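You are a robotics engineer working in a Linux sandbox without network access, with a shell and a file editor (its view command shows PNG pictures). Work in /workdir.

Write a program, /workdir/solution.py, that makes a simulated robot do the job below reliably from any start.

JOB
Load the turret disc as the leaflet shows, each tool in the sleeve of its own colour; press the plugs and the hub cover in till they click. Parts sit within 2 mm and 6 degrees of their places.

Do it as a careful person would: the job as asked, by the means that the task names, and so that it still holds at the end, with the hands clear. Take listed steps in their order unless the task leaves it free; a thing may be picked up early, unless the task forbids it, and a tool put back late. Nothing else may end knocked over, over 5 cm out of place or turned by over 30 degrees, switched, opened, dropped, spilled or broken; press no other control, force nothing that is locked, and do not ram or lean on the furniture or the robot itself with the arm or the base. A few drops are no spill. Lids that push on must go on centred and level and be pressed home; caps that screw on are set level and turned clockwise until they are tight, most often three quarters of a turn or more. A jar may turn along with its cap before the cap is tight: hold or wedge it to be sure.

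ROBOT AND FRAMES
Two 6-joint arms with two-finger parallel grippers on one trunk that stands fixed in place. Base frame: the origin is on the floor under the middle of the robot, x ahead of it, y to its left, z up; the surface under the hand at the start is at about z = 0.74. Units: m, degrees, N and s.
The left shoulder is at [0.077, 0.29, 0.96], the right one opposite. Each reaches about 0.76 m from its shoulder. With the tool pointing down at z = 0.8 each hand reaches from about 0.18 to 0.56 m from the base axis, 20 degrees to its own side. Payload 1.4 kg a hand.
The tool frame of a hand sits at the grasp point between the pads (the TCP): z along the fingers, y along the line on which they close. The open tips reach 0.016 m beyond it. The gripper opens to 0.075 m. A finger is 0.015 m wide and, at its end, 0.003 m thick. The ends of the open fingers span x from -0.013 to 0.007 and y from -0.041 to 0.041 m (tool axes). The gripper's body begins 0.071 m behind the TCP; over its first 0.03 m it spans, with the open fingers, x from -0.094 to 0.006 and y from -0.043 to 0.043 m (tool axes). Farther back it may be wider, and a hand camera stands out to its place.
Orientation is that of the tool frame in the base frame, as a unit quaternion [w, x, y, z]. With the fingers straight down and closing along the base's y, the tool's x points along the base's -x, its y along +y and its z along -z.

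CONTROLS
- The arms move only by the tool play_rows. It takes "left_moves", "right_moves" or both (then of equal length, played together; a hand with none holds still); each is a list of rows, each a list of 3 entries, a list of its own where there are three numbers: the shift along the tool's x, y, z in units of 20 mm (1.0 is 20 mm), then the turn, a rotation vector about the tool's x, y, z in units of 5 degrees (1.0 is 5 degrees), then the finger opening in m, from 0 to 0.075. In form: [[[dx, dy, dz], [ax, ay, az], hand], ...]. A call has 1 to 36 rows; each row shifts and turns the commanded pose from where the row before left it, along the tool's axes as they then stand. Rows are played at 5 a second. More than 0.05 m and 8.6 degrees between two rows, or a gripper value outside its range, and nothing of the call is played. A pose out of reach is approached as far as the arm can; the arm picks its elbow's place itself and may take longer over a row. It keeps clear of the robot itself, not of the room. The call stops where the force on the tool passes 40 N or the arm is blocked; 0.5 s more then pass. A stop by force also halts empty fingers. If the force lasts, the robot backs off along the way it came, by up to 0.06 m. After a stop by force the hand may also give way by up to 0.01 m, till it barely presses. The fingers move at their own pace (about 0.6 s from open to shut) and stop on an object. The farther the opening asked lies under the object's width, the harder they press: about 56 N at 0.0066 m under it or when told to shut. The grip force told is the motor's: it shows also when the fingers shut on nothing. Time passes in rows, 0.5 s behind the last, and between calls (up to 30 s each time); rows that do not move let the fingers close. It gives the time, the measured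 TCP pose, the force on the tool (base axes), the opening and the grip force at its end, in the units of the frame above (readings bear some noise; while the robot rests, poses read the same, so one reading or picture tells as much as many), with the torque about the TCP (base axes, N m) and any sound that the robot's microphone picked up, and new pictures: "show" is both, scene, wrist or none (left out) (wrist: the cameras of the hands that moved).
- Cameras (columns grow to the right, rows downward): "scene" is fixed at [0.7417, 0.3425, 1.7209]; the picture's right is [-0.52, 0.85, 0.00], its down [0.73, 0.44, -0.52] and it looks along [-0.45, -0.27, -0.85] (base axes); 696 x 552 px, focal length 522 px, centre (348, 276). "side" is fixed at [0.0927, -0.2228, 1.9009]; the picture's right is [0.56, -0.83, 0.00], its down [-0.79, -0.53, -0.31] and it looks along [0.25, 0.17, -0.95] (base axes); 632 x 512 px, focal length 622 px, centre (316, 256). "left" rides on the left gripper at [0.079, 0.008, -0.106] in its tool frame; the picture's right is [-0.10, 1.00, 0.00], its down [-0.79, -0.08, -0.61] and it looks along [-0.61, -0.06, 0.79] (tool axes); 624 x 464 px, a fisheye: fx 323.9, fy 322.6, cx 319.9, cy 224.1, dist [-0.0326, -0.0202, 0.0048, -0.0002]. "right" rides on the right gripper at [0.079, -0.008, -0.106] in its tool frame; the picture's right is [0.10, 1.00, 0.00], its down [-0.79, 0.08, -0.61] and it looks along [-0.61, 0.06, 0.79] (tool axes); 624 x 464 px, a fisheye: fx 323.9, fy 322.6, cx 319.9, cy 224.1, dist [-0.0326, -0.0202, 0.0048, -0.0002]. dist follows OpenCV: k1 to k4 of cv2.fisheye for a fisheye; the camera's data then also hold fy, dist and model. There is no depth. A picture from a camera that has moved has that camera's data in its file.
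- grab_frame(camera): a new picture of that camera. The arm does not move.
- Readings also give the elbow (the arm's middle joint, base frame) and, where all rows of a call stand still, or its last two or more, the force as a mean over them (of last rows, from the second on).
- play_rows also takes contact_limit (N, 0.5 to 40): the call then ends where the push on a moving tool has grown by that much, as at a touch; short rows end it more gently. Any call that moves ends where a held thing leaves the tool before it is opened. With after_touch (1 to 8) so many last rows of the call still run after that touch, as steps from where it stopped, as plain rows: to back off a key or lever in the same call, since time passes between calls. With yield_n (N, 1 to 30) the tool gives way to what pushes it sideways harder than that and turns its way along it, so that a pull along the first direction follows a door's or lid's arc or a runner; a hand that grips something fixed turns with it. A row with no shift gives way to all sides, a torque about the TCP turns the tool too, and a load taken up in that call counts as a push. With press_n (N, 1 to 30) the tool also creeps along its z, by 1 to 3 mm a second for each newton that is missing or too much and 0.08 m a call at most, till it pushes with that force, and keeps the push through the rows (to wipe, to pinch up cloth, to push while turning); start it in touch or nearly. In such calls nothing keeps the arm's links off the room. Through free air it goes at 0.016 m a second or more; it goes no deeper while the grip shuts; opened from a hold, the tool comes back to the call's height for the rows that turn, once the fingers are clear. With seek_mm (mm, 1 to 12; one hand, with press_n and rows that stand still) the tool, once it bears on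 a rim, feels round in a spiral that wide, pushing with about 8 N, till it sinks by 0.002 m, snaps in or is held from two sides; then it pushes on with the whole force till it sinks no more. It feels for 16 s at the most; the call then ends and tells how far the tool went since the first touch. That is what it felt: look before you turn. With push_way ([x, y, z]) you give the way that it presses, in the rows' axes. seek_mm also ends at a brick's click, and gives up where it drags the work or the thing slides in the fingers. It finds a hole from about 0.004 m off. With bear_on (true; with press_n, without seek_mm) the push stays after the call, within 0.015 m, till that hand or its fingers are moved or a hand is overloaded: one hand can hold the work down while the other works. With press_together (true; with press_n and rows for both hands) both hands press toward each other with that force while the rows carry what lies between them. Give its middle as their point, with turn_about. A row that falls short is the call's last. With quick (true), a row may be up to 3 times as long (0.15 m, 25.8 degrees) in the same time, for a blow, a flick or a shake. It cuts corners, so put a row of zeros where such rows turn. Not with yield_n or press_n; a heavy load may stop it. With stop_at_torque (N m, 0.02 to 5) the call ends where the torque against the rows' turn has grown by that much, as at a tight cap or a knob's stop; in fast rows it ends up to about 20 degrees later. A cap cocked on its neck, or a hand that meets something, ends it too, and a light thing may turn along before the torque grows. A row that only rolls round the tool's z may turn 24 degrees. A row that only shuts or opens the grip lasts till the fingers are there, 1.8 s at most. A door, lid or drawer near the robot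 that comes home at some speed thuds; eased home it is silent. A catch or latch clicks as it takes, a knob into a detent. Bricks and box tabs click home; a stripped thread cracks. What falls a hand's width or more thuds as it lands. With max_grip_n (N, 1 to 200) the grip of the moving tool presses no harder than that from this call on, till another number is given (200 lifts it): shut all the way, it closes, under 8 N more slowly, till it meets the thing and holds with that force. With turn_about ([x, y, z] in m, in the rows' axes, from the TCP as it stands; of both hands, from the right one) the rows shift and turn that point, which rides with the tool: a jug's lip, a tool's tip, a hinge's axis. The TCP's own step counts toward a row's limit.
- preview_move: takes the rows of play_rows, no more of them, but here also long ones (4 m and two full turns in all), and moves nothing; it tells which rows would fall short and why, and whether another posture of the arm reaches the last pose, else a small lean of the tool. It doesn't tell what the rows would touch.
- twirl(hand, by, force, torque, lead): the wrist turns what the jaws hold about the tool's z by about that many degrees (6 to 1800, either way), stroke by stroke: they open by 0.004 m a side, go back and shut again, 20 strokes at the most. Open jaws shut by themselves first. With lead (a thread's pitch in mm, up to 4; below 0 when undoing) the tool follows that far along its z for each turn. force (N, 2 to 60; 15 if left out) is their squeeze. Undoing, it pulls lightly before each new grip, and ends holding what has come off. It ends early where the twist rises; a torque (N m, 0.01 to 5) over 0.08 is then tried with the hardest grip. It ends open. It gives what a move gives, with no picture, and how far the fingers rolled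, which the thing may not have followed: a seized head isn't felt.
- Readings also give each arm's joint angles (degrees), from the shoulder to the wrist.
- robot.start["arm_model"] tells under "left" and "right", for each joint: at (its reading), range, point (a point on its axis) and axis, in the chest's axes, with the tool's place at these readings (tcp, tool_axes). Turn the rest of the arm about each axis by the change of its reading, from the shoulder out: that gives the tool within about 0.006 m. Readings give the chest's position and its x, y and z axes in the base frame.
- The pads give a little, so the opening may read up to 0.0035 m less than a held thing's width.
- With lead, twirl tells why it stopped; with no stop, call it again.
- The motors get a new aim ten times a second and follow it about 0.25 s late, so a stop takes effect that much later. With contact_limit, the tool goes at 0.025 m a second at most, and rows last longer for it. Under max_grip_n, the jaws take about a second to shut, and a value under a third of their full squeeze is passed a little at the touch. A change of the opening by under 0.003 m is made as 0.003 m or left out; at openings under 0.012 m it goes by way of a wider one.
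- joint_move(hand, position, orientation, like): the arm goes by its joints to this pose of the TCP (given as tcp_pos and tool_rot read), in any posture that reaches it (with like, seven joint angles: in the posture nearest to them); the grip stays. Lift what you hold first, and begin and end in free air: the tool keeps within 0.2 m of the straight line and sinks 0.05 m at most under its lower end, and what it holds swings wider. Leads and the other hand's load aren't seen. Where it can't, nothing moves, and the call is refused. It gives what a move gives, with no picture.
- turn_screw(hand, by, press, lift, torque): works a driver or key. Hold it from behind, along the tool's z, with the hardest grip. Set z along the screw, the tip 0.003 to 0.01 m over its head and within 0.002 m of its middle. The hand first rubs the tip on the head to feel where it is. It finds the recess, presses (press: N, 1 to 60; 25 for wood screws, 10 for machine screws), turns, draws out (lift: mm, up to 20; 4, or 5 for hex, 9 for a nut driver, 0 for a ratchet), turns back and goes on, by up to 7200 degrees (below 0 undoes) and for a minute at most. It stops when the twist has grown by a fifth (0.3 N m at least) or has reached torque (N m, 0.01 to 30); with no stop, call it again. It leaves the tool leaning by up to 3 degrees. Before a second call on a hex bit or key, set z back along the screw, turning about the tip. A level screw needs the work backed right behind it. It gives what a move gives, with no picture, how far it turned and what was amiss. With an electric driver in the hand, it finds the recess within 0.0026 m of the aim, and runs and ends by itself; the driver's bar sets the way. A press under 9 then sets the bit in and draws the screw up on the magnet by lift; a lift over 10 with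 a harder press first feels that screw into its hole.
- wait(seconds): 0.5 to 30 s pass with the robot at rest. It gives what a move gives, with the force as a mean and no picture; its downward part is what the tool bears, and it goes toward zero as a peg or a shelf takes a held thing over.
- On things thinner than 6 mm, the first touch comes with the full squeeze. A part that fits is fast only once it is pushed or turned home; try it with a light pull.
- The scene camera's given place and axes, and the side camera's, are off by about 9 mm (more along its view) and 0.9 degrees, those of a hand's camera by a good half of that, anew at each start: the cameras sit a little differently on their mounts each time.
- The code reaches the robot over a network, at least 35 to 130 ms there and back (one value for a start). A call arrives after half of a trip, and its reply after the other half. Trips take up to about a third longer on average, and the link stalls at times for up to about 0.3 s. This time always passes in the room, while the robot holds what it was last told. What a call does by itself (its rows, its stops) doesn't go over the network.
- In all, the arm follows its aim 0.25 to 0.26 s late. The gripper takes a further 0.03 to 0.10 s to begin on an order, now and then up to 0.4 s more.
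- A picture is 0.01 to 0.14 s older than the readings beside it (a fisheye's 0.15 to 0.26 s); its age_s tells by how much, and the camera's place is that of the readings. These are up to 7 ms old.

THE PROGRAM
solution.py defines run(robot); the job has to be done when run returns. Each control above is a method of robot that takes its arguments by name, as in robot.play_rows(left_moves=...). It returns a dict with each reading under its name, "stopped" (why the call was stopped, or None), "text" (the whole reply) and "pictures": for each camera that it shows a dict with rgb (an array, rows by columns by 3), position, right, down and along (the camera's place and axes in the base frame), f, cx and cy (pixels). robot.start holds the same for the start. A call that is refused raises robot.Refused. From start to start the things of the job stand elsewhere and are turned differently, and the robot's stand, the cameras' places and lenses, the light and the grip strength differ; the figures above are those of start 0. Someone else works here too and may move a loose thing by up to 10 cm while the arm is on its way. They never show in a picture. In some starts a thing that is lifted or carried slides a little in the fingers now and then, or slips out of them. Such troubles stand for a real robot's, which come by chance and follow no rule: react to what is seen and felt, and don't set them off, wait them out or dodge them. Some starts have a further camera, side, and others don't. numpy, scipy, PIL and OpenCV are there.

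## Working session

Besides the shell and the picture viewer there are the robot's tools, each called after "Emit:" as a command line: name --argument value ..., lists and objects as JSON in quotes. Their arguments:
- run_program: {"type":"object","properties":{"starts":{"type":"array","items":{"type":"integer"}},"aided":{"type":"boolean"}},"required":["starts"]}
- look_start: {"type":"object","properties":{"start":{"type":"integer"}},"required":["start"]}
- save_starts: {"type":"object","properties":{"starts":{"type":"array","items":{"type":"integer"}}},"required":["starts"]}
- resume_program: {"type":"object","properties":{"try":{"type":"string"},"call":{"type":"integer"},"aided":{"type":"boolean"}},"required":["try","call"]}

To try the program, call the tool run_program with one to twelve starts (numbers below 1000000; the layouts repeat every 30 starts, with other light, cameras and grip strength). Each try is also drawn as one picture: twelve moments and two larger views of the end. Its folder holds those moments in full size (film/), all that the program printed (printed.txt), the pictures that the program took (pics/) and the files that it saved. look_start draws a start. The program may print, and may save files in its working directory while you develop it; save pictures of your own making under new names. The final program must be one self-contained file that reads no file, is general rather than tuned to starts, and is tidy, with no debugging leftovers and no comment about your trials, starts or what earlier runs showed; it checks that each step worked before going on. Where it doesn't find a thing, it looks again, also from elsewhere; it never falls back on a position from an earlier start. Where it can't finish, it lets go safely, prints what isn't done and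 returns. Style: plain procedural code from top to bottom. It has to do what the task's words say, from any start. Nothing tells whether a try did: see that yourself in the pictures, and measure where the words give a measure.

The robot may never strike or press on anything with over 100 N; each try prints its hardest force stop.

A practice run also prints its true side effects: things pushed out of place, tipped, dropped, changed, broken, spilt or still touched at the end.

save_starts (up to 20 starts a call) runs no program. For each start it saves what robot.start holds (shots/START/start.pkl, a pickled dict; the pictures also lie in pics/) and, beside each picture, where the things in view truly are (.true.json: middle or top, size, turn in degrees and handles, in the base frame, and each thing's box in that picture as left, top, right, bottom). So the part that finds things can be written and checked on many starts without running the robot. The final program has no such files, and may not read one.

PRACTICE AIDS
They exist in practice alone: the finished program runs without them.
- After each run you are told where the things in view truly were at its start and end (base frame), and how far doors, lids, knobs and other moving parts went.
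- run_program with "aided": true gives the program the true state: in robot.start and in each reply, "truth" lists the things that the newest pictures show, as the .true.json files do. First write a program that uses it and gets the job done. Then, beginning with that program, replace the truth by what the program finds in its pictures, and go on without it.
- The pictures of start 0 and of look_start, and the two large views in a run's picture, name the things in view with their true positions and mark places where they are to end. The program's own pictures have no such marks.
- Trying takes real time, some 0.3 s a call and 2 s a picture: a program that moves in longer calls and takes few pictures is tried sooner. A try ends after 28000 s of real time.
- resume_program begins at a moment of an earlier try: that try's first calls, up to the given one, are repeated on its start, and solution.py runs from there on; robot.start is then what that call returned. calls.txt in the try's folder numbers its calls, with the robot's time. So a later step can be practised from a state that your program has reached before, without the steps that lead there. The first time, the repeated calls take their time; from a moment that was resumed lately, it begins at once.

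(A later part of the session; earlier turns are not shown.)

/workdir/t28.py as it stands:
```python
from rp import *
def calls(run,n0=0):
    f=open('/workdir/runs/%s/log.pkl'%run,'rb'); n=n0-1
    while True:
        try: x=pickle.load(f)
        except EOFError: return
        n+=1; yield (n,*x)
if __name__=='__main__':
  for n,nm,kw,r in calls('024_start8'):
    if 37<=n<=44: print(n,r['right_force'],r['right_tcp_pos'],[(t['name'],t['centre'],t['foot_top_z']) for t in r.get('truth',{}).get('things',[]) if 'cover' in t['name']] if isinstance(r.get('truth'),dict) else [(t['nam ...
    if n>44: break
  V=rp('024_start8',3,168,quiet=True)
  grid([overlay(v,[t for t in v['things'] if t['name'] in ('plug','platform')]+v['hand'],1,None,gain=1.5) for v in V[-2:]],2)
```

```bash
cd /workdir && cat src/a_math.py src/b_arm.py src/h_plan.py
```

```text
from itertools import product

import numpy as np
import cv2
from scipy.ndimage import gaussian_filter, gaussian_filter1d, maximum_filter
from scipy.optimize import least_squares
from scipy.spatial import ConvexHull
from scipy.spatial.transform import Rotation

DEG = np.pi / 180
HANDS = ("left", "right")
WIDEST = 0.075
UP = np.array([0.0, 0.0, 1.0])
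DOWN = np.diag([-1.0, 1.0, -1.0, 1.0])


# ---------------------------------------------------------------- poses (4 x 4 matrices, or stacks of them)

def unit(v):
    return v / (np.linalg.norm(v, axis=-1, keepdims=True) + 1e-12)


def pose(place=(0, 0, 0), turn=np.eye(3)):
    place, turn = np.asarray(place, float), np.asarray(turn, float)
    out = np.zeros(np.broadcast_shapes(place.shape[:-1], turn.shape[:-2]) + (4, 4))
    out[..., :3, :3], out[..., :3, 3], out[..., 3, 3] = turn, place, 1
    return out


def spin(axis, angle):
    """A turn about the x, y or z axis (0, 1, 2)."""
    i, j = (axis + 1) % 3, (axis + 2) % 3
    out = np.zeros(np.shape(angle) + (4, 4)) + np.eye(4)
    out[..., i, i] = out[..., j, j] = np.cos(angle)
    out[..., j, i], out[..., i, j] = np.sin(angle), -np.sin(angle)
    return out


def inverse(t):
    back = np.swapaxes(t[..., :3, :3], -1, -2)
    return pose(-(back @ t[..., :3, 3:])[..., 0], back)


def carry(t, points):
    return np.asarray(points) @ np.swapaxes(t[..., :3, :3], -1, -2) + (t[..., None, :3, 3] if t.ndim > 2 else t[:3, 3])


def from_six(v):
    return pose(v[..., :3], Rotation.from_rotvec(v[..., 3:]).as_matrix())


def to_six(t):
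    return np.concatenate([t[..., :3, 3], Rotation.from_matrix(t[..., :3, :3]).as_rotvec()], -1)


def raised(t, height):
    return pose(np.multiply.outer(height, UP)) @ t


def wrapped(angle):
    return (angle + np.pi) % (2 * np.pi) - np.pi


def heading(t):
    return np.arctan2(t[..., 1, 0], t[..., 0, 0])


def slant(t):
    return np.arccos(np.clip(t[..., 2, 2], -1, 1))


def distance(a, b):
    """How far apart two poses are, seen from above."""
    return np.linalg.norm((a - b)[:2, 3])


def ring(count, first=0.0):
    angle = first + np.arange(count) * 2 * np.pi / count
    return np.stack([np.cos(angle), np.sin(angle), 0 * angle], 1)


# ---------------------------------------------------------------- arm kinematics

# How near to straight the elbow may be planned, and how near it may be commanded when the arm trails.
STRAIGHTEST, STRAIGHTEST_COMMAND = -60 * DEG, -69 * DEG


def make_arm(start, hand):
    """Link lengths and joint ranges, with the joints counted from upper arm upright and tool down."""
    model, used = start["arm_model"][hand], [0, 1, 3, 4, 5, 6]
    zero = np.array([0, 0, 90, 90, 90, 0]) * DEG
    chest = pose(start["chest position"])
    frame, points, signs = chest, [], []
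    for k, j in enumerate(used):
        axis, point = unit(np.array(model["axis"][j])), np.array(model["point"][j])
        points.append(carry(frame, point))
        signs.append(np.sign((frame[:3, :3] @ axis).sum()))
        frame = frame @ pose(point, Rotation.from_rotvec(axis * (zero[k] - model["at"][j] * DEG)).as_matrix()) @ pose(-point)
    wrist = np.array([points[5][0], points[5][1], points[4][2]])
    links = np.diff([[*points[0][:2], points[1][2]], points[1], points[2], points[3], wrist, carry(frame, model["tcp"])], axis=0)
    limits = np.sort((np.array(model["range"])[used] * DEG - zero[:, None]) * np.array(signs)[:, None], 1)
    commands = limits + [DEG / 2, -DEG / 2]
    limits[2, 0], commands[2, 0] = STRAIGHTEST, STRAIGHTEST_COMMAND
    return dict(hand=hand, base=np.array([*points[0][:2], points[1][2]]), links=links * [1, 0, 1], limits=limits, commands=commands)


def joint_frames(arm, q):
    frames = [pose(arm["base"]) @ spin(2, q[..., 0])]
    for k, axis in enumerate((1, 1, 1, 0)):
        frames.append(frames[-1] @ pose(arm["links"][k]) @ spin(axis, q[..., k + 1]))
    return frames + [frames[-1] @ spin(2, q[..., 5]) @ pose(arm["links"][4]) @ DOWN]


def forward(arm, q):
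    return joint_frames(arm, q)[-1]


def joints_for(arm, tool):
    """Joint angles for a tool pose; NaN where the arm is too short."""
    _, upper, fore, drop, grip = arm["links"]
    wrist = tool @ DOWN @ pose(-grip)
    x, y, z = np.moveaxis(wrist[..., :3, 3] - arm["base"], -1, 0)
    yaw = np.arctan2(y, x)
    m = spin(2, -yaw) @ wrist
    pitch = np.arctan2(m[..., 0, 2], m[..., 2, 2])
    out = np.hypot(x, y) - arm["links"][0, 0] - drop[2] * np.sin(pitch)
    up = z - drop[2] * np.cos(pitch)
    a, b, span = np.linalg.norm(upper), np.linalg.norm(fore), np.hypot(out, up)
    cosine = (a * a + span * span - b * b) / (2 * a * span)
    shoulder = np.arctan2(out, up) - np.arccos(np.where(np.abs(cosine) < 1.002, np.clip(cosine, -1, 1), np.nan))
    forearm = np.arctan2(out - a * np.sin(shoulder), up - a * np.cos(shoulder)) - np.arctan2(fore[0], fore[2])
    return np.stack([yaw, shoulder, forearm - shoulder, wrapped(pitch - forearm), -np.arcsin(np.clip(m[..., 1, 2], -1, 1)),
                     np.arctan2(m[..., 1, 0], m[..., 1, 1])], -1)


# ---------------------------------------------------------------- where a hand truly is

# Per arm: 6 joint offsets, 4 sags (rad per 100 N m), 6 for the camera's mount, 6 for the arm's foot.
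TUNE_MEAN = np.r_[np.zeros(6), 0.04, -0.2, 0.8, 1.7, np.zeros(10), -0.65 * DEG, 0]
TUNE_SPREAD = np.r_[np.array([0.8, 0.8, 0.8, 2, 2, 3]) * DEG, 0.08, 0.15, 0.4, 0.8,
                    0.004, 0.004, 0.007, [0.4 * DEG] * 3, 0.001, 0.001, 0.002, 0.4 * DEG, 0.4 * DEG, 0.01 * DEG]
BACKLASH = 0.12 * DEG
STIFFNESS = np.array([80, 80, 80, 10, 10, 10])


def gravity_load(arm, q):
    frames = joint_frames(arm, q)
    at = [f[..., :3, 3] for f in frames]
    masses = (((at[2] + at[3]) / 2, 1.0, 2), (at[3], 0.5, 3), (at[4], 0.4, 4), ((frames[5] @ [-0.044, 0, -0.1, 1])[..., :3], 0.7, 5))
    return np.stack([sum((np.cross(centre - at[j], -9.81 * kg * UP) * frames[j][..., :3, axis]).sum(-1)
                         for centre, kg, link in masses if link >= j) for j, axis in ((1, 1), (2, 1), (3, 1), (4, 0))], -1)


def joint_error(arm, q, slack, tune):
    error = tune[:6] + 0 * q
    error[..., 1:5] += gravity_load(arm, q) * tune[6:10] / 100
    error[..., 0] -= BACKLASH * slack
    return error


def foot_error(arm, tune):
    return pose(arm["base"]) @ from_six(tune[16:]) @ pose(-arm["base"])


def modelled_tool(arm, q, slack, tune):
    return foot_error(arm, tune) @ forward(arm, q + joint_error(arm, q, slack, tune))


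def camera_mount(arm, tune):
    return arm["mount"] @ from_six(tune[10:16])


def tool_now(arm):
    return arm["nudge"] @ modelled_tool(arm, arm["joints"], arm["slack"], arm["tune"])


def readings_for(arm, tool):
    """The joint readings at which the tool truly has this pose."""
    q = joints_for(arm, inverse(arm["nudge"] @ foot_error(arm, arm["tune"])) @ tool)
    return q - joint_error(arm, q, arm["slack"], arm["tune"])


def joint_room(arm, q):
    room = np.minimum(q - arm["limits"][:, 0], arm["limits"][:, 1] - q).min(-1)
    return np.where(np.isnan(room), -1.0, room)


def push_offsets(arm, q, point):
    """How far each joint must be commanded past its angle for each newton of downward push at a point."""
    frames = joint_frames(arm, q)
    axes = [(frames[min(k, 4)][:3, axis], frames[min(k, 4)][:3, 3]) for k, axis in enumerate((2, 1, 1, 1, 0, 2))]
    return np.array([-np.cross(axis, point - pivot)[2] for axis, pivot in axes]) / STIFFNESS


def tool_pose(place, facing, lean):
    """A tool pose whose fingers point down and, by lean, toward the compass direction facing."""
    return pose(place) @ spin(2, facing) @ spin(1, -np.asarray(lean)) @ DOWN


def told_camera(picture):
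    axes = np.stack([picture["right"], picture["down"], picture["along"]], 1)
    return pose(picture["position"], Rotation.from_matrix(axes).as_matrix())


def told_tool(reply, hand):
    return pose(reply[hand + "_tcp_pos"], Rotation.from_quat(np.roll(reply[hand + "_tool_rot"], -1)).as_matrix())


def take_readings(arm, reply):
    hand = arm["hand"]
    told = told_tool(reply, hand)
    if hand in reply["pictures"]:
        camera = told_camera(reply["pictures"][hand])
        arm["pictures"] += 1
        arm["mount"] = arm["mount"] @ from_six(to_six(inverse(told @ arm["mount"]) @ camera) / arm["pictures"])
        told = camera @ inverse(arm["mount"])
    q = joints_for(arm, told)
    arm["slack"] = np.clip(arm["slack"] + (q[0] - arm["joints"][0]) / BACKLASH, -1, 1)
    arm.update(joints=q, width=reply[hand + "_width"])


def start_arm(start, hand):
    arm, told = make_arm(start, hand), told_tool(start, hand)
    arm.update(side=1 if hand == "left" else -1, tune=TUNE_MEAN.copy(), nudge=np.eye(4), joints=joints_for(arm, told), trail=np.zeros(6),
               command=joints_for(arm, told), parked=True, slack=0.0, opening=WIDEST, held=None, pictures=0, fixes=[], finger_fixes=[], barred=[],
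               mount=inverse(told) @ told_camera(start["pictures"][hand]))
    take_readings(arm, start)
    return arm


# ---------------------------------------------------------------- moving

class Dropped(Exception):
    """The held part has left the hand, or has caught on something and must be let go."""


def rows_along(arm, path, opening):
    tools = forward(arm, np.concatenate([arm["command"][None], path]))
    steps = to_six(inverse(tools[:-1]) @ tools[1:])
    return {arm["hand"] + "_moves": [[(s[:3] / 0.02).tolist(), (s[3:] / (5 * DEG)).tolist(), float(opening)] for s in steps]}


def come_to_rest(job, arm, reply):
    """After a call was cut short, makes the pose that the hand has got to its commanded pose."""
    hand = arm["hand"]
    arm["command"], arm["trail"] = arm["joints"], np.zeros(6)
    try:
        job["robot"].joint_move(hand=hand, position=reply[hand + "_tcp_pos"], orientation=reply[hand + "_tool_rot"],
                                like=reply[hand + "_joint angles"])
    except job["robot"].Refused:
        job["robot"].wait(seconds=0.5)


def play(job, arm, path, picture=False):
    """Commands these joint angles, one set a row, and returns the last reply, with "short" set if the arm did not get through.

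    Raises Dropped if the hand has lost its load."""
    path = np.array(list(path) + [path[-1]] * 2 * picture)
    while len(path):
        batch, path = path[:36], path[36:]
        reply = job["robot"].play_rows(**rows_along(arm, batch, arm["opening"]), show="wrist" if picture and not len(path) else "none")
        for each in job["arms"]:
            take_readings(each, reply)
        job["clicked"] |= any(line.startswith("heard") and ("snap" in line or "click" in line) for line in reply["text"].split("\n"))
        arm["command"] = batch[-1]
        note_reply(job, arm, reply)  #dev
        reply["short"] = bool(reply["stopped"]) or "out of reach" in reply["text"]
        if reply["short"]:
            come_to_rest(job, arm, reply)
        if arm["held"] and (arm["width"] < arm["held_width"] / 2 or "left the tool" in reply["text"]):
            raise Dropped
        if reply["short"]:
            return dict(play(job, arm, [arm["command"]], True), stopped=reply["stopped"], short=True) if picture else reply
    return reply


def joint_path(arm, stops, pace=1.0):
    """Joint angles along straight lines through the stops, eased in and out and spaced to suit the rows."""
    fine = np.concatenate([stops[:1]] + [np.linspace(a, b, 40)[1:] for a, b in zip(stops[:-1], stops[1:])])
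    tools = forward(arm, fine)
    steps = to_six(inverse(tools[:-1]) @ tools[1:])
    rows = np.maximum(np.linalg.norm(steps[:, :3], axis=1) / 0.04, np.linalg.norm(steps[:, 3:], axis=1) / (7.5 * DEG)) / pace
    rows = np.maximum(rows, np.abs(np.diff(fine[:, 1:4], axis=0)).max(1) / (5.5 * DEG))
    rows = np.r_[0, np.cumsum(rows + 1e-9)]
    count = int(np.ceil(rows[-1])) + 2
    speed = np.minimum(np.minimum(np.arange(1, count + 1), np.arange(count, 0, -1)) / 2.5, 1)
    speed = speed if speed.sum() >= rows[-1] else np.insert(speed, count // 2, 1)
    return np.stack([np.interp(np.cumsum(speed) / speed.sum() * rows[-1], rows, joint) for joint in fine.T], 1)


def set_opening(job, arm, opening, picture=False):
    arm["opening"] = opening
    return play(job, arm, [arm["command"]], picture)


def swing(job, arm, stops, picture=False, pace=1.0):
    """Moves through these joint angles, leaving out those that the arm cannot take."""
    stops = [np.clip(q, *arm["commands"].T) for q in stops if not np.isnan(q).any()]
    return play(job, arm, joint_path(arm, np.array([arm["command"], *stops]), pace), picture)


def round_foot(arm, azimuth, radius, height, turn, lean):
    """A tool pose given about the arm's foot, with the angles in degrees toward the arm's own side."""
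    azimuth = arm["side"] * azimuth * DEG
    return tool_pose([*(arm["base"] + radius * ring(1, azimuth)[0])[:2], height], azimuth + arm["side"] * turn * DEG, lean * DEG)


# ---------------------------------------------------------------- choosing grasps

LEANS, FACINGS = np.arange(-172, 183, 6) * DEG, np.arange(24) * 15 * DEG
PAD = np.array([0.0, 0.0, 0.011])
# In mm: how wide a part is where it is held, how deep it goes into its seat,
# and at what height on it the fingertips end when they come from its top and from its foot.
HOLDS = {"cover": (54, 8, 13, 17), "plug": (22, 12, 17, 10), "holder": (44, 36, 43, 60), "sleeve": (32, 26, 27.5, 34),
         "white tool": (28, 37, 57, 73), "orange tool": (28, 37, 57, 73), "green tool": (14, 37, 48, 55),
         "red tool": (10, 37, 48, 55), "blue tool": (12, 37, 50, 55)}
GAPS = (0.008, 0.0045)
NEAREST_SPOT = 0.2
TIGHTNESS = np.array([np.inf, 16, 8, 3, 1, 0.3, 0])
FINGERTIP = np.array([corner for corner in FINGERS[1]["solids"][0]["corners"] if corner[2] > 0 and corner[1] == 0])


def hold_of(part):
    return dict(zip(("width", "depth", "from top", "from foot"), np.array(HOLDS.get(part["name"]) or HOLDS[part["kind"]]) / 1000))


def lift_of(part):
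    """How far a part must rise to be free of the table or of a bore."""
    return 0.012 + hold_of(part)["depth"] * (part["pose"][2, 3] > TABLE + 0.002 and slant(part["pose"]) < 0.5)


def heights(places, points):
    return carry(places, points)[..., 2]


def grasps(part, place):
    """Tool poses round a part at a place, by their lean and facing in the part's axes; the fingertips stay off its support."""
    tools, hold = tool_pose((0, 0, 0), FACINGS, LEANS[:, None]) @ pose(-PAD), hold_of(part)
    tips = heights(tools, FINGERTIP)
    tools = place @ raised(tools, np.where(np.abs(LEANS[:, None]) < np.pi / 2, hold["from top"] - tips.min(-1), hold["from foot"] - tips.max(-1)))
    return raised(tools, np.maximum(0, heights(place, part["shape"]["corners"]).min() + 0.002 - heights(tools, FINGERTIP).min(-1)))


def trouble(job, maps, part, place, gap, lift, care):
    """By arm, lean and facing, how awkward it is to hold the part at this place with the fingers so far open and to rise from there."""
    tools, costs = grasps(part, place), np.full((2, len(LEANS), len(FACINGS)), np.inf)
    lean = np.arccos(np.clip(-tools[..., 2, 2], -1, 1))
    usable = (lean < 66 * DEG) & (np.abs(tools[..., 2, 1]) < 0.3)
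    habit = care * (lean / (22 * DEG)) ** 2 + ((lean * np.sign(tools[..., 2, 0]) + 12 * DEG) / (32 * DEG)) ** 2 + 15 * np.abs(tools[..., 2, 1])
    tools, habit, width = tools[usable], habit[usable], hold_of(part)["width"]
    for arm, cost in zip(job["arms"], costs):
        q = readings_for(arm, tools)
        room = np.minimum(joint_room(arm, q), joint_room(arm, readings_for(arm, raised(tools, lift))))
        fits = room > 3 * DEG
        level = np.zeros(room.shape, int)
        level[fits] = clearance(maps, hand_points(arm, q[fits], tools[fits], width, width + 2 * gap))
        posture = (q[..., 4] / (40 * DEG)) ** 2 + (q[..., 5] / (130 * DEG)) ** 2 + 3 * np.exp(-room / (5 * DEG))
        posture += care * 3 * np.exp((STRAIGHTEST - q[..., 2]) / (10 * DEG))
        cost[usable] = np.where(fits, TIGHTNESS[level] + habit + posture, np.inf)
    return costs


def face_on(part, costs):
    """Rules out the facings that would take a square holder by its edges."""
    return np.where((np.arange(len(FACINGS)) % 6 > 0) & (part["kind"] == "holder"), np.inf, costs)


def pairings(part, here, there):
    """Adds the costs at both ends of a carry, by arm, lean, facing and the turn given to the part on the way."""
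    index = np.arange(len(FACINGS))
    return face_on(part, here)[..., None] + there[..., (index[:, None] + index) % len(index)]


def cheapest(job, part, total, goal, gaps, staged):
    arm, lean, facing, turn = np.unravel_index(total.argmin(), total.shape)
    return dict(cost=total.min(), part=part, arm=job["arms"][arm], grasp=inverse(part["pose"]) @ grasps(part, part["pose"])[lean, facing],
                gap=gaps[arm, lean, facing], goal=goal @ spin(2, FACINGS[turn]), staged=staged, choice=(arm, lean, facing))


def is_hidden(arm, maps, place, tools):
    """For each tool pose, whether something stands between the hand's camera and a place."""
    eyes = (tools @ arm["mount"])[..., None, :3, 3]
    return clearance(maps, place + np.linspace(0.2, 1, 20)[:, None] * (eyes - place)) < 3


def picking_costs(job, maps, part):
    """The costs of taking a part from where it is, and the finger gaps that go with them."""
    costs = np.array([trouble(job, maps, part, part["pose"], gap, lift_of(part), 0.3) + k for k, gap in enumerate(GAPS)])
    blind = np.array([is_hidden(arm, maps, middle_of(part), raised(grasps(part, part["pose"]), 0.02)) for arm in job["arms"]])
    return costs.min(0) + 3 * blind + part.get("refused", 0), np.array(GAPS)[costs.argmin(0)]


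def free_spots(job, maps, count, wanted=0.07):
    """Roomy places on the table, spread out and best near the robot."""
    places = np.dstack([*np.mgrid[:MAP_SIZE[0], :MAP_SIZE[1]], 0 * maps[..., 0]]) * CELL + [*MAP_CORNER, TABLE]
    table, platform = job["fixtures"][:2]
    free = (maps[..., 0] < TABLE + 0.001) & is_over(table, places) & (carry(inverse(platform["pose"]), places)[..., 0] > NEAREST_SPOT)
    room, places = cv2.distanceTransform(free.astype(np.uint8), cv2.DIST_L2, 5)[::5, ::5] * CELL, places[::5, ::5]
    away = np.linalg.norm(places - job["disc"]["pose"][:3, 3] + [0.1, 0, 0], axis=2)
    worth, spots = np.where(room > 0.032, np.minimum(room, wanted) - 0.15 * away, -9), []
    while len(spots) < count and worth.max() > -9:
        spots.append(places[np.unravel_index(worth.argmax(), worth.shape)])
        worth[np.linalg.norm(places - spots[-1], axis=2) < 0.05] = -9
    return [pose(spot) for spot in spots]


def tipped(part, spot, heading_, tilt):
    """The pose in which a part touches the table at this tilt, with its middle over a spot."""
    turn = spin(2, heading_) @ spin(1, tilt) @ pose(-part["shape"]["middle"])
    return spot @ raised(turn, -heights(turn, part["shape"]["corners"]).min())


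def laying_tilts(part):
    """The tilt at which a fallen part lies best, and those at which it may be let go on the way there. A plug also rests on its knob's rim."""
    if part["kind"] == "plug":
        return 55 * DEG, [tilt * DEG for tilt in (55, 70, 133) if (tilt - 15) * DEG < slant(part["pose"])]
    return 88 * DEG, [max(slant(part["pose"]) - 68 * DEG, min(slant(part["pose"]), 88 * DEG))]


def plan_carry(job, part, seat):
    """The best way to bring a part to its seat: at once or, where that is much easier, by way of a free spot on the table.

    A fallen part that cannot be stood up from where it is, is first laid down so that it can."""
    maps = relief([thing for thing in everything(job) if thing is not part])
    here, gaps = picking_costs(job, maps, part)
    there = trouble(job, maps, part, seat, GAPS[1], hold_of(part)["depth"] + 0.015, 1.5 if part["kind"] in ("plug", "cover") else 1)
    there[:, np.abs(LEANS) > np.pi / 2] = np.inf
    turns = 1 if part["kind"] == "holder" else len(FACINGS)
    plans = [cheapest(job, part, pairings(part, here, there)[..., :turns], seat, gaps, False)]
    detour = 15 if hold_of(part)["width"] < 0.015 else 3
    for spot in free_spots(job, maps, 14) if not plans[0]["cost"] < here.min() + there.min() + detour + 1 else ():
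        midway = trouble(job, maps, part, spot, GAPS[0], 0.012, 0.3)
        onward = [pairings(part, np.roll(midway, -k, -1), there)[..., :turns].min() for k in range(len(FACINGS))]
        plans.append(cheapest(job, part, pairings(part, here, midway) + onward + detour, spot, gaps, True))
    if slant(part["pose"]) > 30 * DEG and not min(plan["cost"] for plan in plans) < 25:
        lying, tilts = laying_tilts(part)
        for spot, angle in product(free_spots(job, maps, 8, 0.1), FACINGS[::2]):
            flat = trouble(job, maps, part, tipped(part, spot, angle, lying), GAPS[0], 0.012, 0.3)
            onward = 25 + (flat.min((0, 2)) + np.where(np.abs(LEANS) < 45 * DEG, np.abs(LEANS) / (10 * DEG), np.inf)).min()
            for k, tilt in enumerate(tilts) if np.isfinite(onward) else ():
                place = tipped(part, spot, angle, tilt)
                total = pairings(part, here, trouble(job, maps, part, place, GAPS[0], 0.012, 0.3)) + onward + 8 * k
                plans.append(cheapest(job, part, total, place, gaps, True))
    return min(plans, key=lambda plan: plan["cost"])


def plan_aside(job, part):
    """The best way to stand a part on a free spot well away from where it is."""
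    maps = relief(others(job, part))
    here, gaps = picking_costs(job, maps, part)
    spots = [spot for spot in free_spots(job, maps, 14) if distance(spot, part["pose"]) > 0.1]
    return min((cheapest(job, part, pairings(part, here, trouble(job, maps, part, spot, GAPS[0], 0.012, 0.3)), spot, gaps, True)
                for spot in spots), key=lambda plan: plan["cost"])


def gets_shut_in(job, part):
    """Whether a part near the disc will be hard to take once the parts that go in before it are seated."""
    last = max(k for k, (name, _) in enumerate(STEPS) if name == part["name"])
    seated = [make_thing(name, seat_of(job, name, station)) for name, station in STEPS[:last]]
    now, later = (face_on(part, picking_costs(job, relief(others(job, part) + extra), part)[0]).min() for extra in ([], seated))
    return later > max(12, now + 5)


def in_the_way(job, part, seat, cost):
    """The fewest loose parts without which a part could be brought to its seat at much less than this cost."""
    def cost_without(things):
        return plan_carry(dict(job, parts=without(job["parts"], things)), part, seat)["cost"]

    def nearness(thing):
        return min(distance(thing["pose"], place) for place in (part["pose"], seat))

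    near = sorted((thing for thing in without(loose(job), [part]) if nearness(thing) < 0.16), key=nearness)
    least = cost_without(near)
    for thing in near[::-1] if least + 10 < cost else ():
        if cost_without(without(near, [thing])) < least + 4:
            near = without(near, [thing])
    return near if least + 10 < cost else []


# ---------------------------------------------------------------- shoving a part out of a place where it cannot be grasped

SHOVE = 0.035
SHOVE_LEANS = np.r_[-34, -24, -14, -6:64:4][:, None] * DEG
ATTITUDES = (tool_pose((0, 0, 0), np.arange(-45, 46, 15)[:, None, None] * DEG, SHOVE_LEANS)
             @ spin(2, np.arange(-100, 101, 25) * DEG) @ pose([0, 0, -0.0155]))


def shove_ways(job, maps, part):
    """The straight ways along which a part is free to slide, each with the cost of the place that it leads to, cheapest first."""
    ground, ways = cv2.erode(maps[..., 0], np.ones((3, 3))), []
    for way in ring(24):
        shifts, least = np.arange(14)[:, None] * 0.01 * way, np.inf
        points = carry(pose(shifts) @ part["pose"], part["shape"]["points"])
        caught = (under(ground, points) > points[..., 2] + 0.003).sum(1)
        free = np.r_[(caught > caught[0]) | ~is_over(job["fixtures"][0], points + 0.04 * way).all(1), True].argmax()
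        for shift in shifts[3:free:2]:
            place = pose(shift) @ part["pose"]
            cost = min(50, trouble(job, maps, part, place, GAPS[0], 0.012, 0.3).min()) + 70 * np.linalg.norm(shift)
            cost += 90 * min(np.linalg.norm((place[:3, 3] - arm["base"])[:2]) for arm in job["arms"])
            ways += [(cost, shift)] if cost < least - 2 else []
            least = min(least, cost)
    return sorted(ways, key=lambda way: way[0])


def shoves_along(arm, maps, own, shift, tip):
    """The two best poses from which an arm can push a part through a whole shift, with its shut tips aimed at a point."""
    way, tools = unit(shift), pose(tip) @ spin(2, np.arctan2(*(tip - arm["base"])[1::-1])) @ ATTITUDES
    tools = raised(tools, tip[2] - heights(tools, FINGERTIP).min(-1))
    fits = joint_room(arm, readings_for(arm, tools)) > 0
    tools, backs = tools[fits & ((fits & (SHOVE_LEANS > -10 * DEG)).cumsum(1) < 5)], np.arange(0.009, 0.07, 0.003)
    points = hand_points(arm, readings_for(arm, tools), tools, 0.0)
    fingers = points[:, :2 * len(FINGER_SKIN):3]
    clear = np.array([(under(own, fingers - back * way) < fingers[..., 2]).all(1) for back in backs])
    shifts = (np.arange(0, np.linalg.norm(shift) + 0.02, 0.018)[:, None] - backs[clear.argmax(0)])[..., None] * way
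    room = joint_room(arm, readings_for(arm, raised(pose(shifts) @ tools, np.array([0, 0.015])[:, None, None]))).min((0, 1))
    fits = np.nonzero(clear.any(0) & (room > 3 * DEG))[0]
    costs = TIGHTNESS[clearance(maps, points[fits] + shifts[:, fits, None]).min(0)] + 100 * backs[clear.argmax(0)[fits]]
    costs += 4 * np.exp(-room[fits] / (8 * DEG))
    return [(costs[k], pose(shifts[0, fits[k]]) @ tools[fits[k]]) for k in np.argsort(costs)[:2] if np.isfinite(costs[k])]


def plan_shoves(job, part):
    """Ways to push a part a little toward a better place, cheapest first. It is best pushed low down and at its middle."""
    maps, own, plans = relief(others(job, part)), relief([part])[..., 3], []
    middle, levels = carry(part["pose"], part["shape"]["balance"]), heights(part["pose"], part["shape"]["corners"])
    low = levels.min() + np.clip(middle[2] - levels.min() - 0.006, 0.003, 0.01)
    for worth, shift in shove_ways(job, maps, part):
        for height, aside, extra in ((0, 0, 0), (0.4, 0, 3), (0, 1, 3), (0, -1, 3), (0.4, 1, 6), (0.4, -1, 6), (0.65, 0, 7)):
            tip = np.r_[middle[:2], low + height * (levels.max() - low)] + 0.006 * aside * np.cross(UP, unit(shift))
            for arm in job["arms"] if all(worth + extra + 3 < plan["cost"] for plan in plans) else ():
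                plans += [dict(cost=worth + extra + cost, part=part, arm=arm, grasp=inverse(part["pose"]) @ tool, way=unit(shift))
                          for cost, tool in shoves_along(arm, maps, own, shift, tip)]
    return sorted(plans, key=lambda plan: plan["cost"])
```

```bash
cd /workdir && cat lg.sh; cat ov.sh; cat ova.sh; cat dev.py; ls runs | tail -15
```

```text
#!/bin/bash
awk -v a=$2 -v b=$3 '$1+0>=a&&$1+0<=b' /workdir/runs/$1/out.txt | grep -vE "${4:-travel|observe}" | tr -s ' ' | cut -c1-${5:-130}
#!/bin/bash
# one line per step of a run
awk '/STEP/{if(s)print s" calls "$1-n0; s=$3" "$4" "$5" @"$1":"; n0=$1} /DRILL/{s=s" D"} /left the tool/{s=s" slip"} / found /{match($0,/tilt [0-9]+/); s=s" f"substr($0,RSTART+5,RLENGTH-5)} /PLAN/{if($0~/NONE/)s=s" none"; else if($0~/STAGED/)s=s" S"; else s=s" P"} /SHOVE/{if($0!~/NONE/)s=s" shove"} /closely/{s=s" c"} /GONE/{s=s" GONE"} /WRONG END/{s=s" end"} /stopped in row.*force/{s=s" STOP"} /EARLY/{s=s" early"} /missing \[.+\]/{s=s" ?"} /FAILED/{s=s" FAILED"} /REFUSED/{s=s" REF"} /Traceback/{s=s" CRASH"} /Stopped/{s=s" STOPPED"} /END/{print s" calls "$1-n0; print}' runs/$1/out.txt | cut -c1-${2:-190} | grep -v ': P calls' | grep -v ': S P calls'
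#!/bin/bash
for r in runs/$1_*; do b=$(basename $r); echo "== $b $(grep -m1 ' platform' $r/out.txt | tr -s ' ' | cut -d' ' -f4-) $(grep -E 'loaded|Not done' $r/out.txt | cut -c1-40)"; ./ov.sh $b | grep -v END; done
"""dev driver: exec'd after lib"""
from lib import *
import lib, os
STATE=dict(job=None,t0=time.time(),views=None,aided=None)
def mm(v): return '('+' '.join('%.1f'%(x*1000) for x in v)+')'
def deg(v): return '['+' '.join('%.1f'%(x/DEG) for x in v)+']'
def note(*a):
    j=STATE['job']; print(('%4d'%j['robot'].n) if j else '   -',*a,flush=True)
def note_reply(job,arm,r):
    STATE['job']=job; STATE['reply']=r; e=extra(r)
    if r.get('truth') and r['pictures']:
        T=r['truth']; T=T['things'] if isinstance(T,dict) else T
        STATE['truths']=(STATE.get('truths',[])+[(job['robot'].n,t) for t in T])[-300:]
    e=' | '.join(x for x in e.split(' | ') if not x.startswith(('pictures','picture','played','force, mean','left','right')) or 'reach' in x or 'short' in x)
    if r['stopped'] or 'heard' in e or 'reach' in r['text'] or 'short' in r['text']: note('    !',r['stopped'],e[:230])
def true_state(thing):
    c=carry(thing['pose'],thing['shape']['middle'])
    T=[(n,t) for n,t in STATE.get('truths',[]) if TNAME.get(t['name'],t['name'].replace(' reducing',''))==thing['name'] and n>STATE.get('lost_at',0)]
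    if not T: return ''
    n,t=min(T,key=lambda x:np.linalg.norm(np.array(x[1]['centre'])-c))
    return ' TRUE off %s tilt %s'%(mm(np.array(t['centre'])-c),t.get('tilt'))
def mark_lost(job): STATE['lost_at']=job['robot'].n
def keep_view(job,view):
    if STATE['views'] is not None: STATE['views'].append(dict(view,n=job['robot'].n,things=[dict(t) for t in everything(job)],live=everything(job),truth=STATE['reply'].get('truth')))
    return view
def describe(p):
    a=p['arm']; T=p['part']['pose']@p['grasp']; q0=readings_for(a,T)/DEG; q1=readings_for(a,p['goal']@p['grasp'])/DEG
    return '%s c%.1f lean%d j456 %d,%d,%d>%d,%d,%d gap%.0f at %s%s'%(a['hand'],p['cost'],round(LEANS[p['choice'][1]]/DEG),*q0[3:],*q1[3:],p['gap']*1000,mm(p['part']['pose'][:3,3]),' STAGED '+mm(p['goal'][:2,3]) if p['staged'] else '')
def describe_shove(p):
    a=p['arm']; T=p['part']['pose']@p['grasp']; q=readings_for(a,T)/DEG
    return '%s c%.1f way%d lean%d j3-6 %d,%d,%d,%d tip%s at %s'%(a['hand'],p['cost'],round(np.arctan2(p['way'][1],p['way'][0])/DEG),np.arccos(-T[2,2])/DEG,*q[2:],mm(carry(T,[0,0,0.0155])-carry(p['part']['pose'],p['part']['shape']['balance'])),mm(carry(p['part']['pose'],p['part']['shape']['balance'])))
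for _n in ('true_state','mark_lost','describe_shove','mm','deg','note','note_reply','keep_view','describe'): setattr(lib,_n,globals()[_n])
def save_job(job,path):
    j={k:v for k,v in job.items() if k not in('robot','candidates')}; j['n']=job['robot'].n
    class P(pickle.Pickler):
        def persistent_id(s,o):
            if isinstance(o,np.ndarray) and o.ndim==3 and o.shape[0]>400 or isinstance(o,dict) and 'solids' in o: return 0
    P(open(path,'wb')).dump(j)
def load_job(path,robot):
    class U(pickle.Unpickler):
        def persistent_load(s,i): return None
    job=U(open(path,'rb')).load(); job['robot']=robot; robot.n=job.pop('n'); STATE['job']=job
    job.setdefault('dropped',[])
    for a in job['arms']:
        a.setdefault('barred',[]); L=a['lens']; L['rays']=make_lens(dict(f=L['focal'][0],fy=L['focal'][1],cx=L['centre'][0],cy=L['centre'][1],dist=L['bend'][:-1][::-1],rgb=np.zeros((*L['valid'].shape,3),np.uint8)))['rays']
    for v in job['views']: v['hand']=gripper(v['tool'],v['width'])
    for t in everything(job): t['shape']=SHAPES[t['name']]
    return job
class SlimP(pickle.Pickler):
    def persistent_id(s,o):
        if isinstance(o,np.ndarray) and o.ndim==3 and o.shape[0]>400 or isinstance(o,dict) and 'solids' in o: return 0
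def dump_case(job,tag,views,**extra):
    """saves a job's state with some views, for offline work"""
    if not STATE.get('dump'): return
    j={k:v for k,v in job.items() if k not in('robot','candidates','views')}; j['n']=job['robot'].n
    j['views']=[dict(v,jpg=cv2.imencode('.jpg',v['rgb'],[1,97,cv2.IMWRITE_JPEG_SAMPLING_FACTOR,cv2.IMWRITE_JPEG_SAMPLING_FACTOR_444])[1]) for v in views]
    j.update(extra,truths=[t for n,t in STATE.get('truths',[]) if n>STATE.get('lost_at',0)])
    SlimP(open('%s%s_%04d.pkl'%(STATE['dump'],tag,j['n']),'wb')).dump(j)
def load_case(path):
    class R: pass
    job=load_job(path,R())
    for v in job['views']: v['rgb']=cv2.imdecode(v.pop('jpg'),cv2.IMREAD_COLOR)
    if 'thing' in job: job['thing']['shape']=SHAPES[job['thing']['name']]
    STATE.update(truths=[(1,t) for t in job['truths']],lost_at=0)
    return job
FIND=lib.find_parts
def find_and_dump(job,views,low,high):
    if job['parts'] or STATE.get('dump_all'): dump_case(job,'find',views,low=low,high=high)
    return FIND(job,views,low,high)
lib.find_parts=find_and_dump; lib.dump_case=dump_case
TRAVEL=lib.travel
def drill(job,arm,tool,*a,**k):
    """recovery drill: lets go of the held part on the way"""
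    rng=STATE.get('drill')
    if rng and arm['held']:
        STATE['drill']=None; now=tool_now(arm)
        if rng.random()<0.9: glide(job,arm,raised(now,rng.uniform(0.03,0.075)),pace=0.6)
        else: TRAVEL(job,arm,now@from_six(to_six(inverse(now)@tool)*rng.uniform(0.15,0.7)))
        note('DRILL',arm['held']['name'],mm(held_pose(arm)[:3,3]))
        arm['opening']=arm['width']+0.004; glide(job,arm,raised(tool_now(arm),0.025),pace=0.25); raise Dropped
    return TRAVEL(job,arm,tool,*a,**k)
lib.travel=drill
SEARCH,NEXT=lib.search,lib.next_plan
def drill_search(job,place):
    SEARCH(job,place)
    for name in missing_parts(job):
        note('GONE',name,[(t['centre'],t['tilt']) for n,t in STATE.get('truths',[]) if TNAME.get(t['name'],t['name'].replace(' reducing',''))==name and n>STATE.get('lost_at',0) and all(np.linalg.norm(middle_of(p)-t['centre'])>0.035 for p in job['parts'] if p['name']==name)][-1:]); lib.PARTS.remove(name)
def drill_next(job,name,seat):
    if job['robot'].n>STATE['limit'] or not loose(job,name) and name not in missing_parts(job): raise TimeoutError
    return NEXT(job,name,seat)
def drive(robot,resume=None,upto=99,drops=0):
    """resume=(checkpoint file, step index)"""
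    step=lib.do_step; count=[0]
    def do_step(job,name,station):
        k=count[0]; count[0]+=1
        if resume and k<resume[1] or k>=upto: return True
        if not isinstance(robot,Replay): save_job(job,'ck%02d.pkl'%k)
        note('STEP',k,name,station,'sim %.0f real %.0f cpu %.0f'%(STATE.get('reply',{}).get('time',0),time.time()-STATE['t0'],time.process_time()))
        if not drops: return step(job,name,station)
        if station in job.setdefault('failed',[]): return True
        rng=np.random.default_rng([k,int(job['disc']['pose'][0,3]*1e7)]); STATE['drill']=rng if rng.random()<drops*dict(cover=0,plug=0.6).get(name,1) or name=='green tool' else None
        if robot.n>1500: return True
        STATE['limit']=robot.n+230
        try: ok=step(job,name,station)
        except TimeoutError: ok=False; note('BUDGET')
        if not ok: note('FAILED',name,station); job['failed']+=[station]*(name!='plug')
        return True
    lib.do_step=do_step
    if drops: lib.search,lib.next_plan=drill_search,drill_next
    if resume: lib.survey=lambda r: load_job(resume[0],r)
    try: lib.run(robot)
    except EOFError: pass
    except Exception:
        import traceback; traceback.print_exc(file=sys.stdout)
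    note('END sim %.0f real %.0f cpu %.0f'%(STATE.get('reply',{}).get('time',0),time.time()-STATE['t0'],time.process_time()))
def live(robot,**kw):
    STATE['dump']='./'; sys.stdout=open('out.txt','w',buffering=1); drive(Log(robot),**kw)
class Replay:
    """plays back a log; n0 = call count at which the log began"""
    def __init__(s,run,n0=0,stop=10**9):
        s.f=open('/workdir/runs/%s/log.pkl'%run,'rb'); s.start=s.next()[2]; s.n=n0; s.at=n0; s.stop=stop; s.Refused=KeyError
    def next(s,decode=True):
        n,kw,r=pickle.load(s.f)
        for p in r['pictures'].values() if decode else (): p['rgb']=cv2.imdecode(p.pop('png'),cv2.IMREAD_COLOR)
        return n,kw,r
    def __getattr__(s,name):
        def f(**kw):
            if s.n>=s.stop: raise EOFError
            while s.at<s.n: s.next(False); s.at+=1
            n,k,r=s.next(); s.n+=1; s.at+=1
            if n!=name or k.get('show')!=kw.get('show'): print('REPLAY DIVERGED',s.n); raise EOFError
            return r
        return f
034_start127
034_start128
034_start129
035_start130
035_start131
035_start132
035_start133
035_start134
035_start135
035_start136
035_start137
035_start138
035_start139
035_start140
035_start141
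```

```bash
cd /workdir && ./ova.sh 035; ./lg.sh 035_start132 163 215 'travel|observe' 170
```

```text
== 035_start130 (-11.0 -0.6) 0.35 The turret disc is loaded.
2 plug 2 @80: P f0 P calls 37
7 holder 6 @211: P slip f90 c f90 P calls 53
== 035_start131 (0.5 2.4) 0.49 The turret disc is loaded.
4 holder 4 @123: P S P calls 62
11 blue sleeve @341: P P calls 36
== 035_start132 (-2.6 2.0) 0.43 The turret disc is loaded.
5 holder 3 @163: S f90 c f90 S P calls 64
== 035_start133 (16.6 -6.3) 0.65 The turret disc is loaded.
== 035_start134 (-7.8 -2.4) 0.65 The turret disc is loaded.
== 035_start135 (1.0 -2.5) 0.59 The turret disc is loaded.
15 orange tool @415: P P calls 35
== 035_start136 (0.0 -4.4) 0.66 The turret disc is loaded.
== 035_start137 (-7.4 -3.8) 0.54 The turret disc is loaded.
3 plug 7 @98: P f0 P calls 87
== 035_start138 (2.9 2.2) 0.53 The turret disc is loaded.
== 035_start139 (0.8 4.4) 0.41 The turret disc is loaded.
13 red sleeve @407: P P calls 35
== 035_start140 (1.8 -1.7) 0.50 The turret disc is loaded.
== 035_start141 (-5.8 -2.0) 0.50 The turret disc is loaded.
3 plug 7 @105: none shove f0 none shove f0 S P calls 84
5 holder 3 @227: S slip f0 S P calls 72
 163 seated? (0.8 -0.1 0.2) [-0.1 -0.2 -0.1] 0.78 0.62
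 163 STEP 5 holder 3 sim 325 real 437 cpu 38
 165 PLAN holder 3 left c4.5 lean8 j456 -40,1,14>-61,-6,-43 gap8 at (474.3 481.5 740.6) STAGED (250.0 100.0)
 167 confirm holder (-0.0 0.1 -0.0) 0.59 0.78 seen 0.84
 169 confirm holder (-0.6 1.2 -0.0) -0.83 0.08 seen 0.84
 169 LOST holder
 175 found holder (559.8 428.1 761.9) tilt 90 rating 1.31 share 0.77 
 175 closely (544.8 459.8 761.9) holder
 179 found holder (559.7 428.1 762.0) tilt 90 rating 1.46 share 0.79 
 179 missing []
 181 PLAN holder 3 left c5.0 lean14 j456 -37,2,10>-38,9,46 gap8 at (576.4 326.6 740.4) STAGED (270.0 -140.0)
 183 confirm holder (0.1 -0.1 -0.0) 0.72 0.80 seen 0.87
 184 confirm holder (0.2 -0.0 -0.1) 0.74 0.77 seen 0.88
 187 down (0.8 -1.1 4.0)
 191 shut (-0.5 -0.0 -1.6) width 43.9
 194 grip (-0.6 -0.3 0.5) [0.3 -0.1 -0.5] 0.92 
 196 grip (-0.4 -0.2 -0.1) [0.3 -0.2 -0.2] 0.89 
 202 confirm holder (0.9 0.0 0.0) 0.68 0.76 seen 0.88
 206 PLAN holder 3 right c1.4 lean14 j456 -67,-10,-48>-36,2,12 gap8 at (271.1 -141.6 740.0)
 207 confirm holder (0.4 0.4 -0.0) 0.71 0.81 seen 0.86
 208 confirm holder (0.3 0.1 -0.0) 0.67 0.77 seen 0.89
 210 down (-0.3 0.3 2.0)
 212 shut (-1.4 -0.1 -1.2) width 43.9
 215 grip (-0.5 0.1 0.0) [-0.3 0.1 0.2] 0.81 
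```

```bash
cd /workdir && cat pv.py | head -30; ./lg.sh 035_start132 163 180 'xxx' 200; grep -n "559\.\|56[0-9]\.[0-9] 4" runs/035_start132/out.txt | head; cat runs/035_start132/printed.txt | tail -30; ls runs/035_start132 | head -50
```

```text
"""python pv.py run n... : the pictures of these calls"""
from t28 import *
def pics(run,ns,n0=0):
    out=[]
    for n,nm,kw,r in calls(run,n0):
        if n in ns:
            for c,p in r['pictures'].items(): out.append(label(np.clip(cv2.imdecode(p['png'],cv2.IMREAD_COLOR)[::-1,::-1]*1.3,0,255).astype(np.uint8),'%s %d %s'%(run,n,c)))
        if n>=max(ns): break
    return out
if __name__=='__main__':
    ims=[]
    for a in sys.argv[1:]: run,ns=a.split(':'); ims+=pics(run,list(map(int,ns.split(','))))
    grid(ims,2)
 163 observe (0.2 0.0 0.5) [-0.1 -0.1 0.0] 0.80 386
 163 seated? (0.8 -0.1 0.2) [-0.1 -0.2 -0.1] 0.78 0.62
 163 STEP 5 holder 3 sim 325 real 437 cpu 38
 165 PLAN holder 3 left c4.5 lean8 j456 -40,1,14>-61,-6,-43 gap8 at (474.3 481.5 740.6) STAGED (250.0 100.0)
 165 travel left 2 0 1 6
 167 observe (-0.2 0.1 -0.9) [0.1 0.2 0.1] 0.74 326
 167 confirm holder (-0.0 0.1 -0.0) 0.59 0.78 seen 0.84
 168 observe (0.1 -1.0 0.3) [-0.0 -0.0 -0.1] 0.48 212
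 169 observe (-0.1 -1.0 -0.5) [0.1 0.2 -0.0] 0.47 214
 169 confirm holder (-0.6 1.2 -0.0) -0.83 0.08 seen 0.84
 169 LOST holder
 169 travel left 3 0 1 6
 171 observe (-0.6 1.8 -1.5) [-0.3 -0.0 -0.1] 0.79 349
 171 travel left 1 0 1 6
 172 observe (0.3 0.6 -0.4) [-0.1 0.0 0.0] 0.78 801
 172 travel left 1 0 1 6
 173 observe (-0.3 -0.4 -0.5) [-0.1 -0.0 -0.1] 0.77 1067
 173 travel left 1 0 1 6
 174 observe (-0.5 0.6 -0.1) [0.0 0.1 0.1] 0.77 156
 174 travel left 1 0 1 6
 175 observe (0.8 -1.9 0.2) [0.0 0.1 -0.3] 0.77 400
 175 found holder (559.8 428.1 761.9) tilt 90 rating 1.31 share 0.77 
 175 closely (544.8 459.8 761.9) holder
 175 travel left 1 0 1 6
 176 observe (0.6 -0.6 -0.8) [-0.0 0.2 -0.1] 0.74 264
 176 travel left 1 0 1 6
 177 observe (-0.3 -0.6 -1.0) [-0.2 -0.2 -0.4] 0.75 228
 177 travel left 2 0 2 6
 179 observe (0.5 -0.3 -1.4) [-0.4 0.1 -0.1] 0.72 509
 179 found holder (559.7 428.1 762.0) tilt 90 rating 1.46 share 0.79 
 179 missing []
137: 175   found holder (559.8 428.1 761.9) tilt 90 rating 1.31 share 0.77 
145: 179   found holder (559.7 428.1 762.0) tilt 90 rating 1.46 share 0.79 
221: 274 PLAN holder 0 left c11.9 lean62 j456 -22,-28,77>-121,2,0 gap8 at (559.7 428.1 762.0) STAGED (330.0 -240.0)
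calls.txt
ck00.pkl
ck01.pkl
ck02.pkl
ck03.pkl
ck04.pkl
ck05.pkl
ck06.pkl
ck07.pkl
ck08.pkl
ck09.pkl
ck10.pkl
ck11.pkl
ck12.pkl
ck13.pkl
ck14.pkl
ck15.pkl
ck16.pkl
ck17.pkl
ck18.pkl
film
film.png
find_0175.pkl
find_0179.pkl
log.pkl
out.txt
pics
printed.txt
solution.py
```

```bash
cd /workdir && export OMP_NUM_THREADS=1 OPENBLAS_NUM_THREADS=1 && python pv.py 035_start132:167,168,169,176 && cat runs/035_start132/printed.txt | tail
```

```text
(no output)
```

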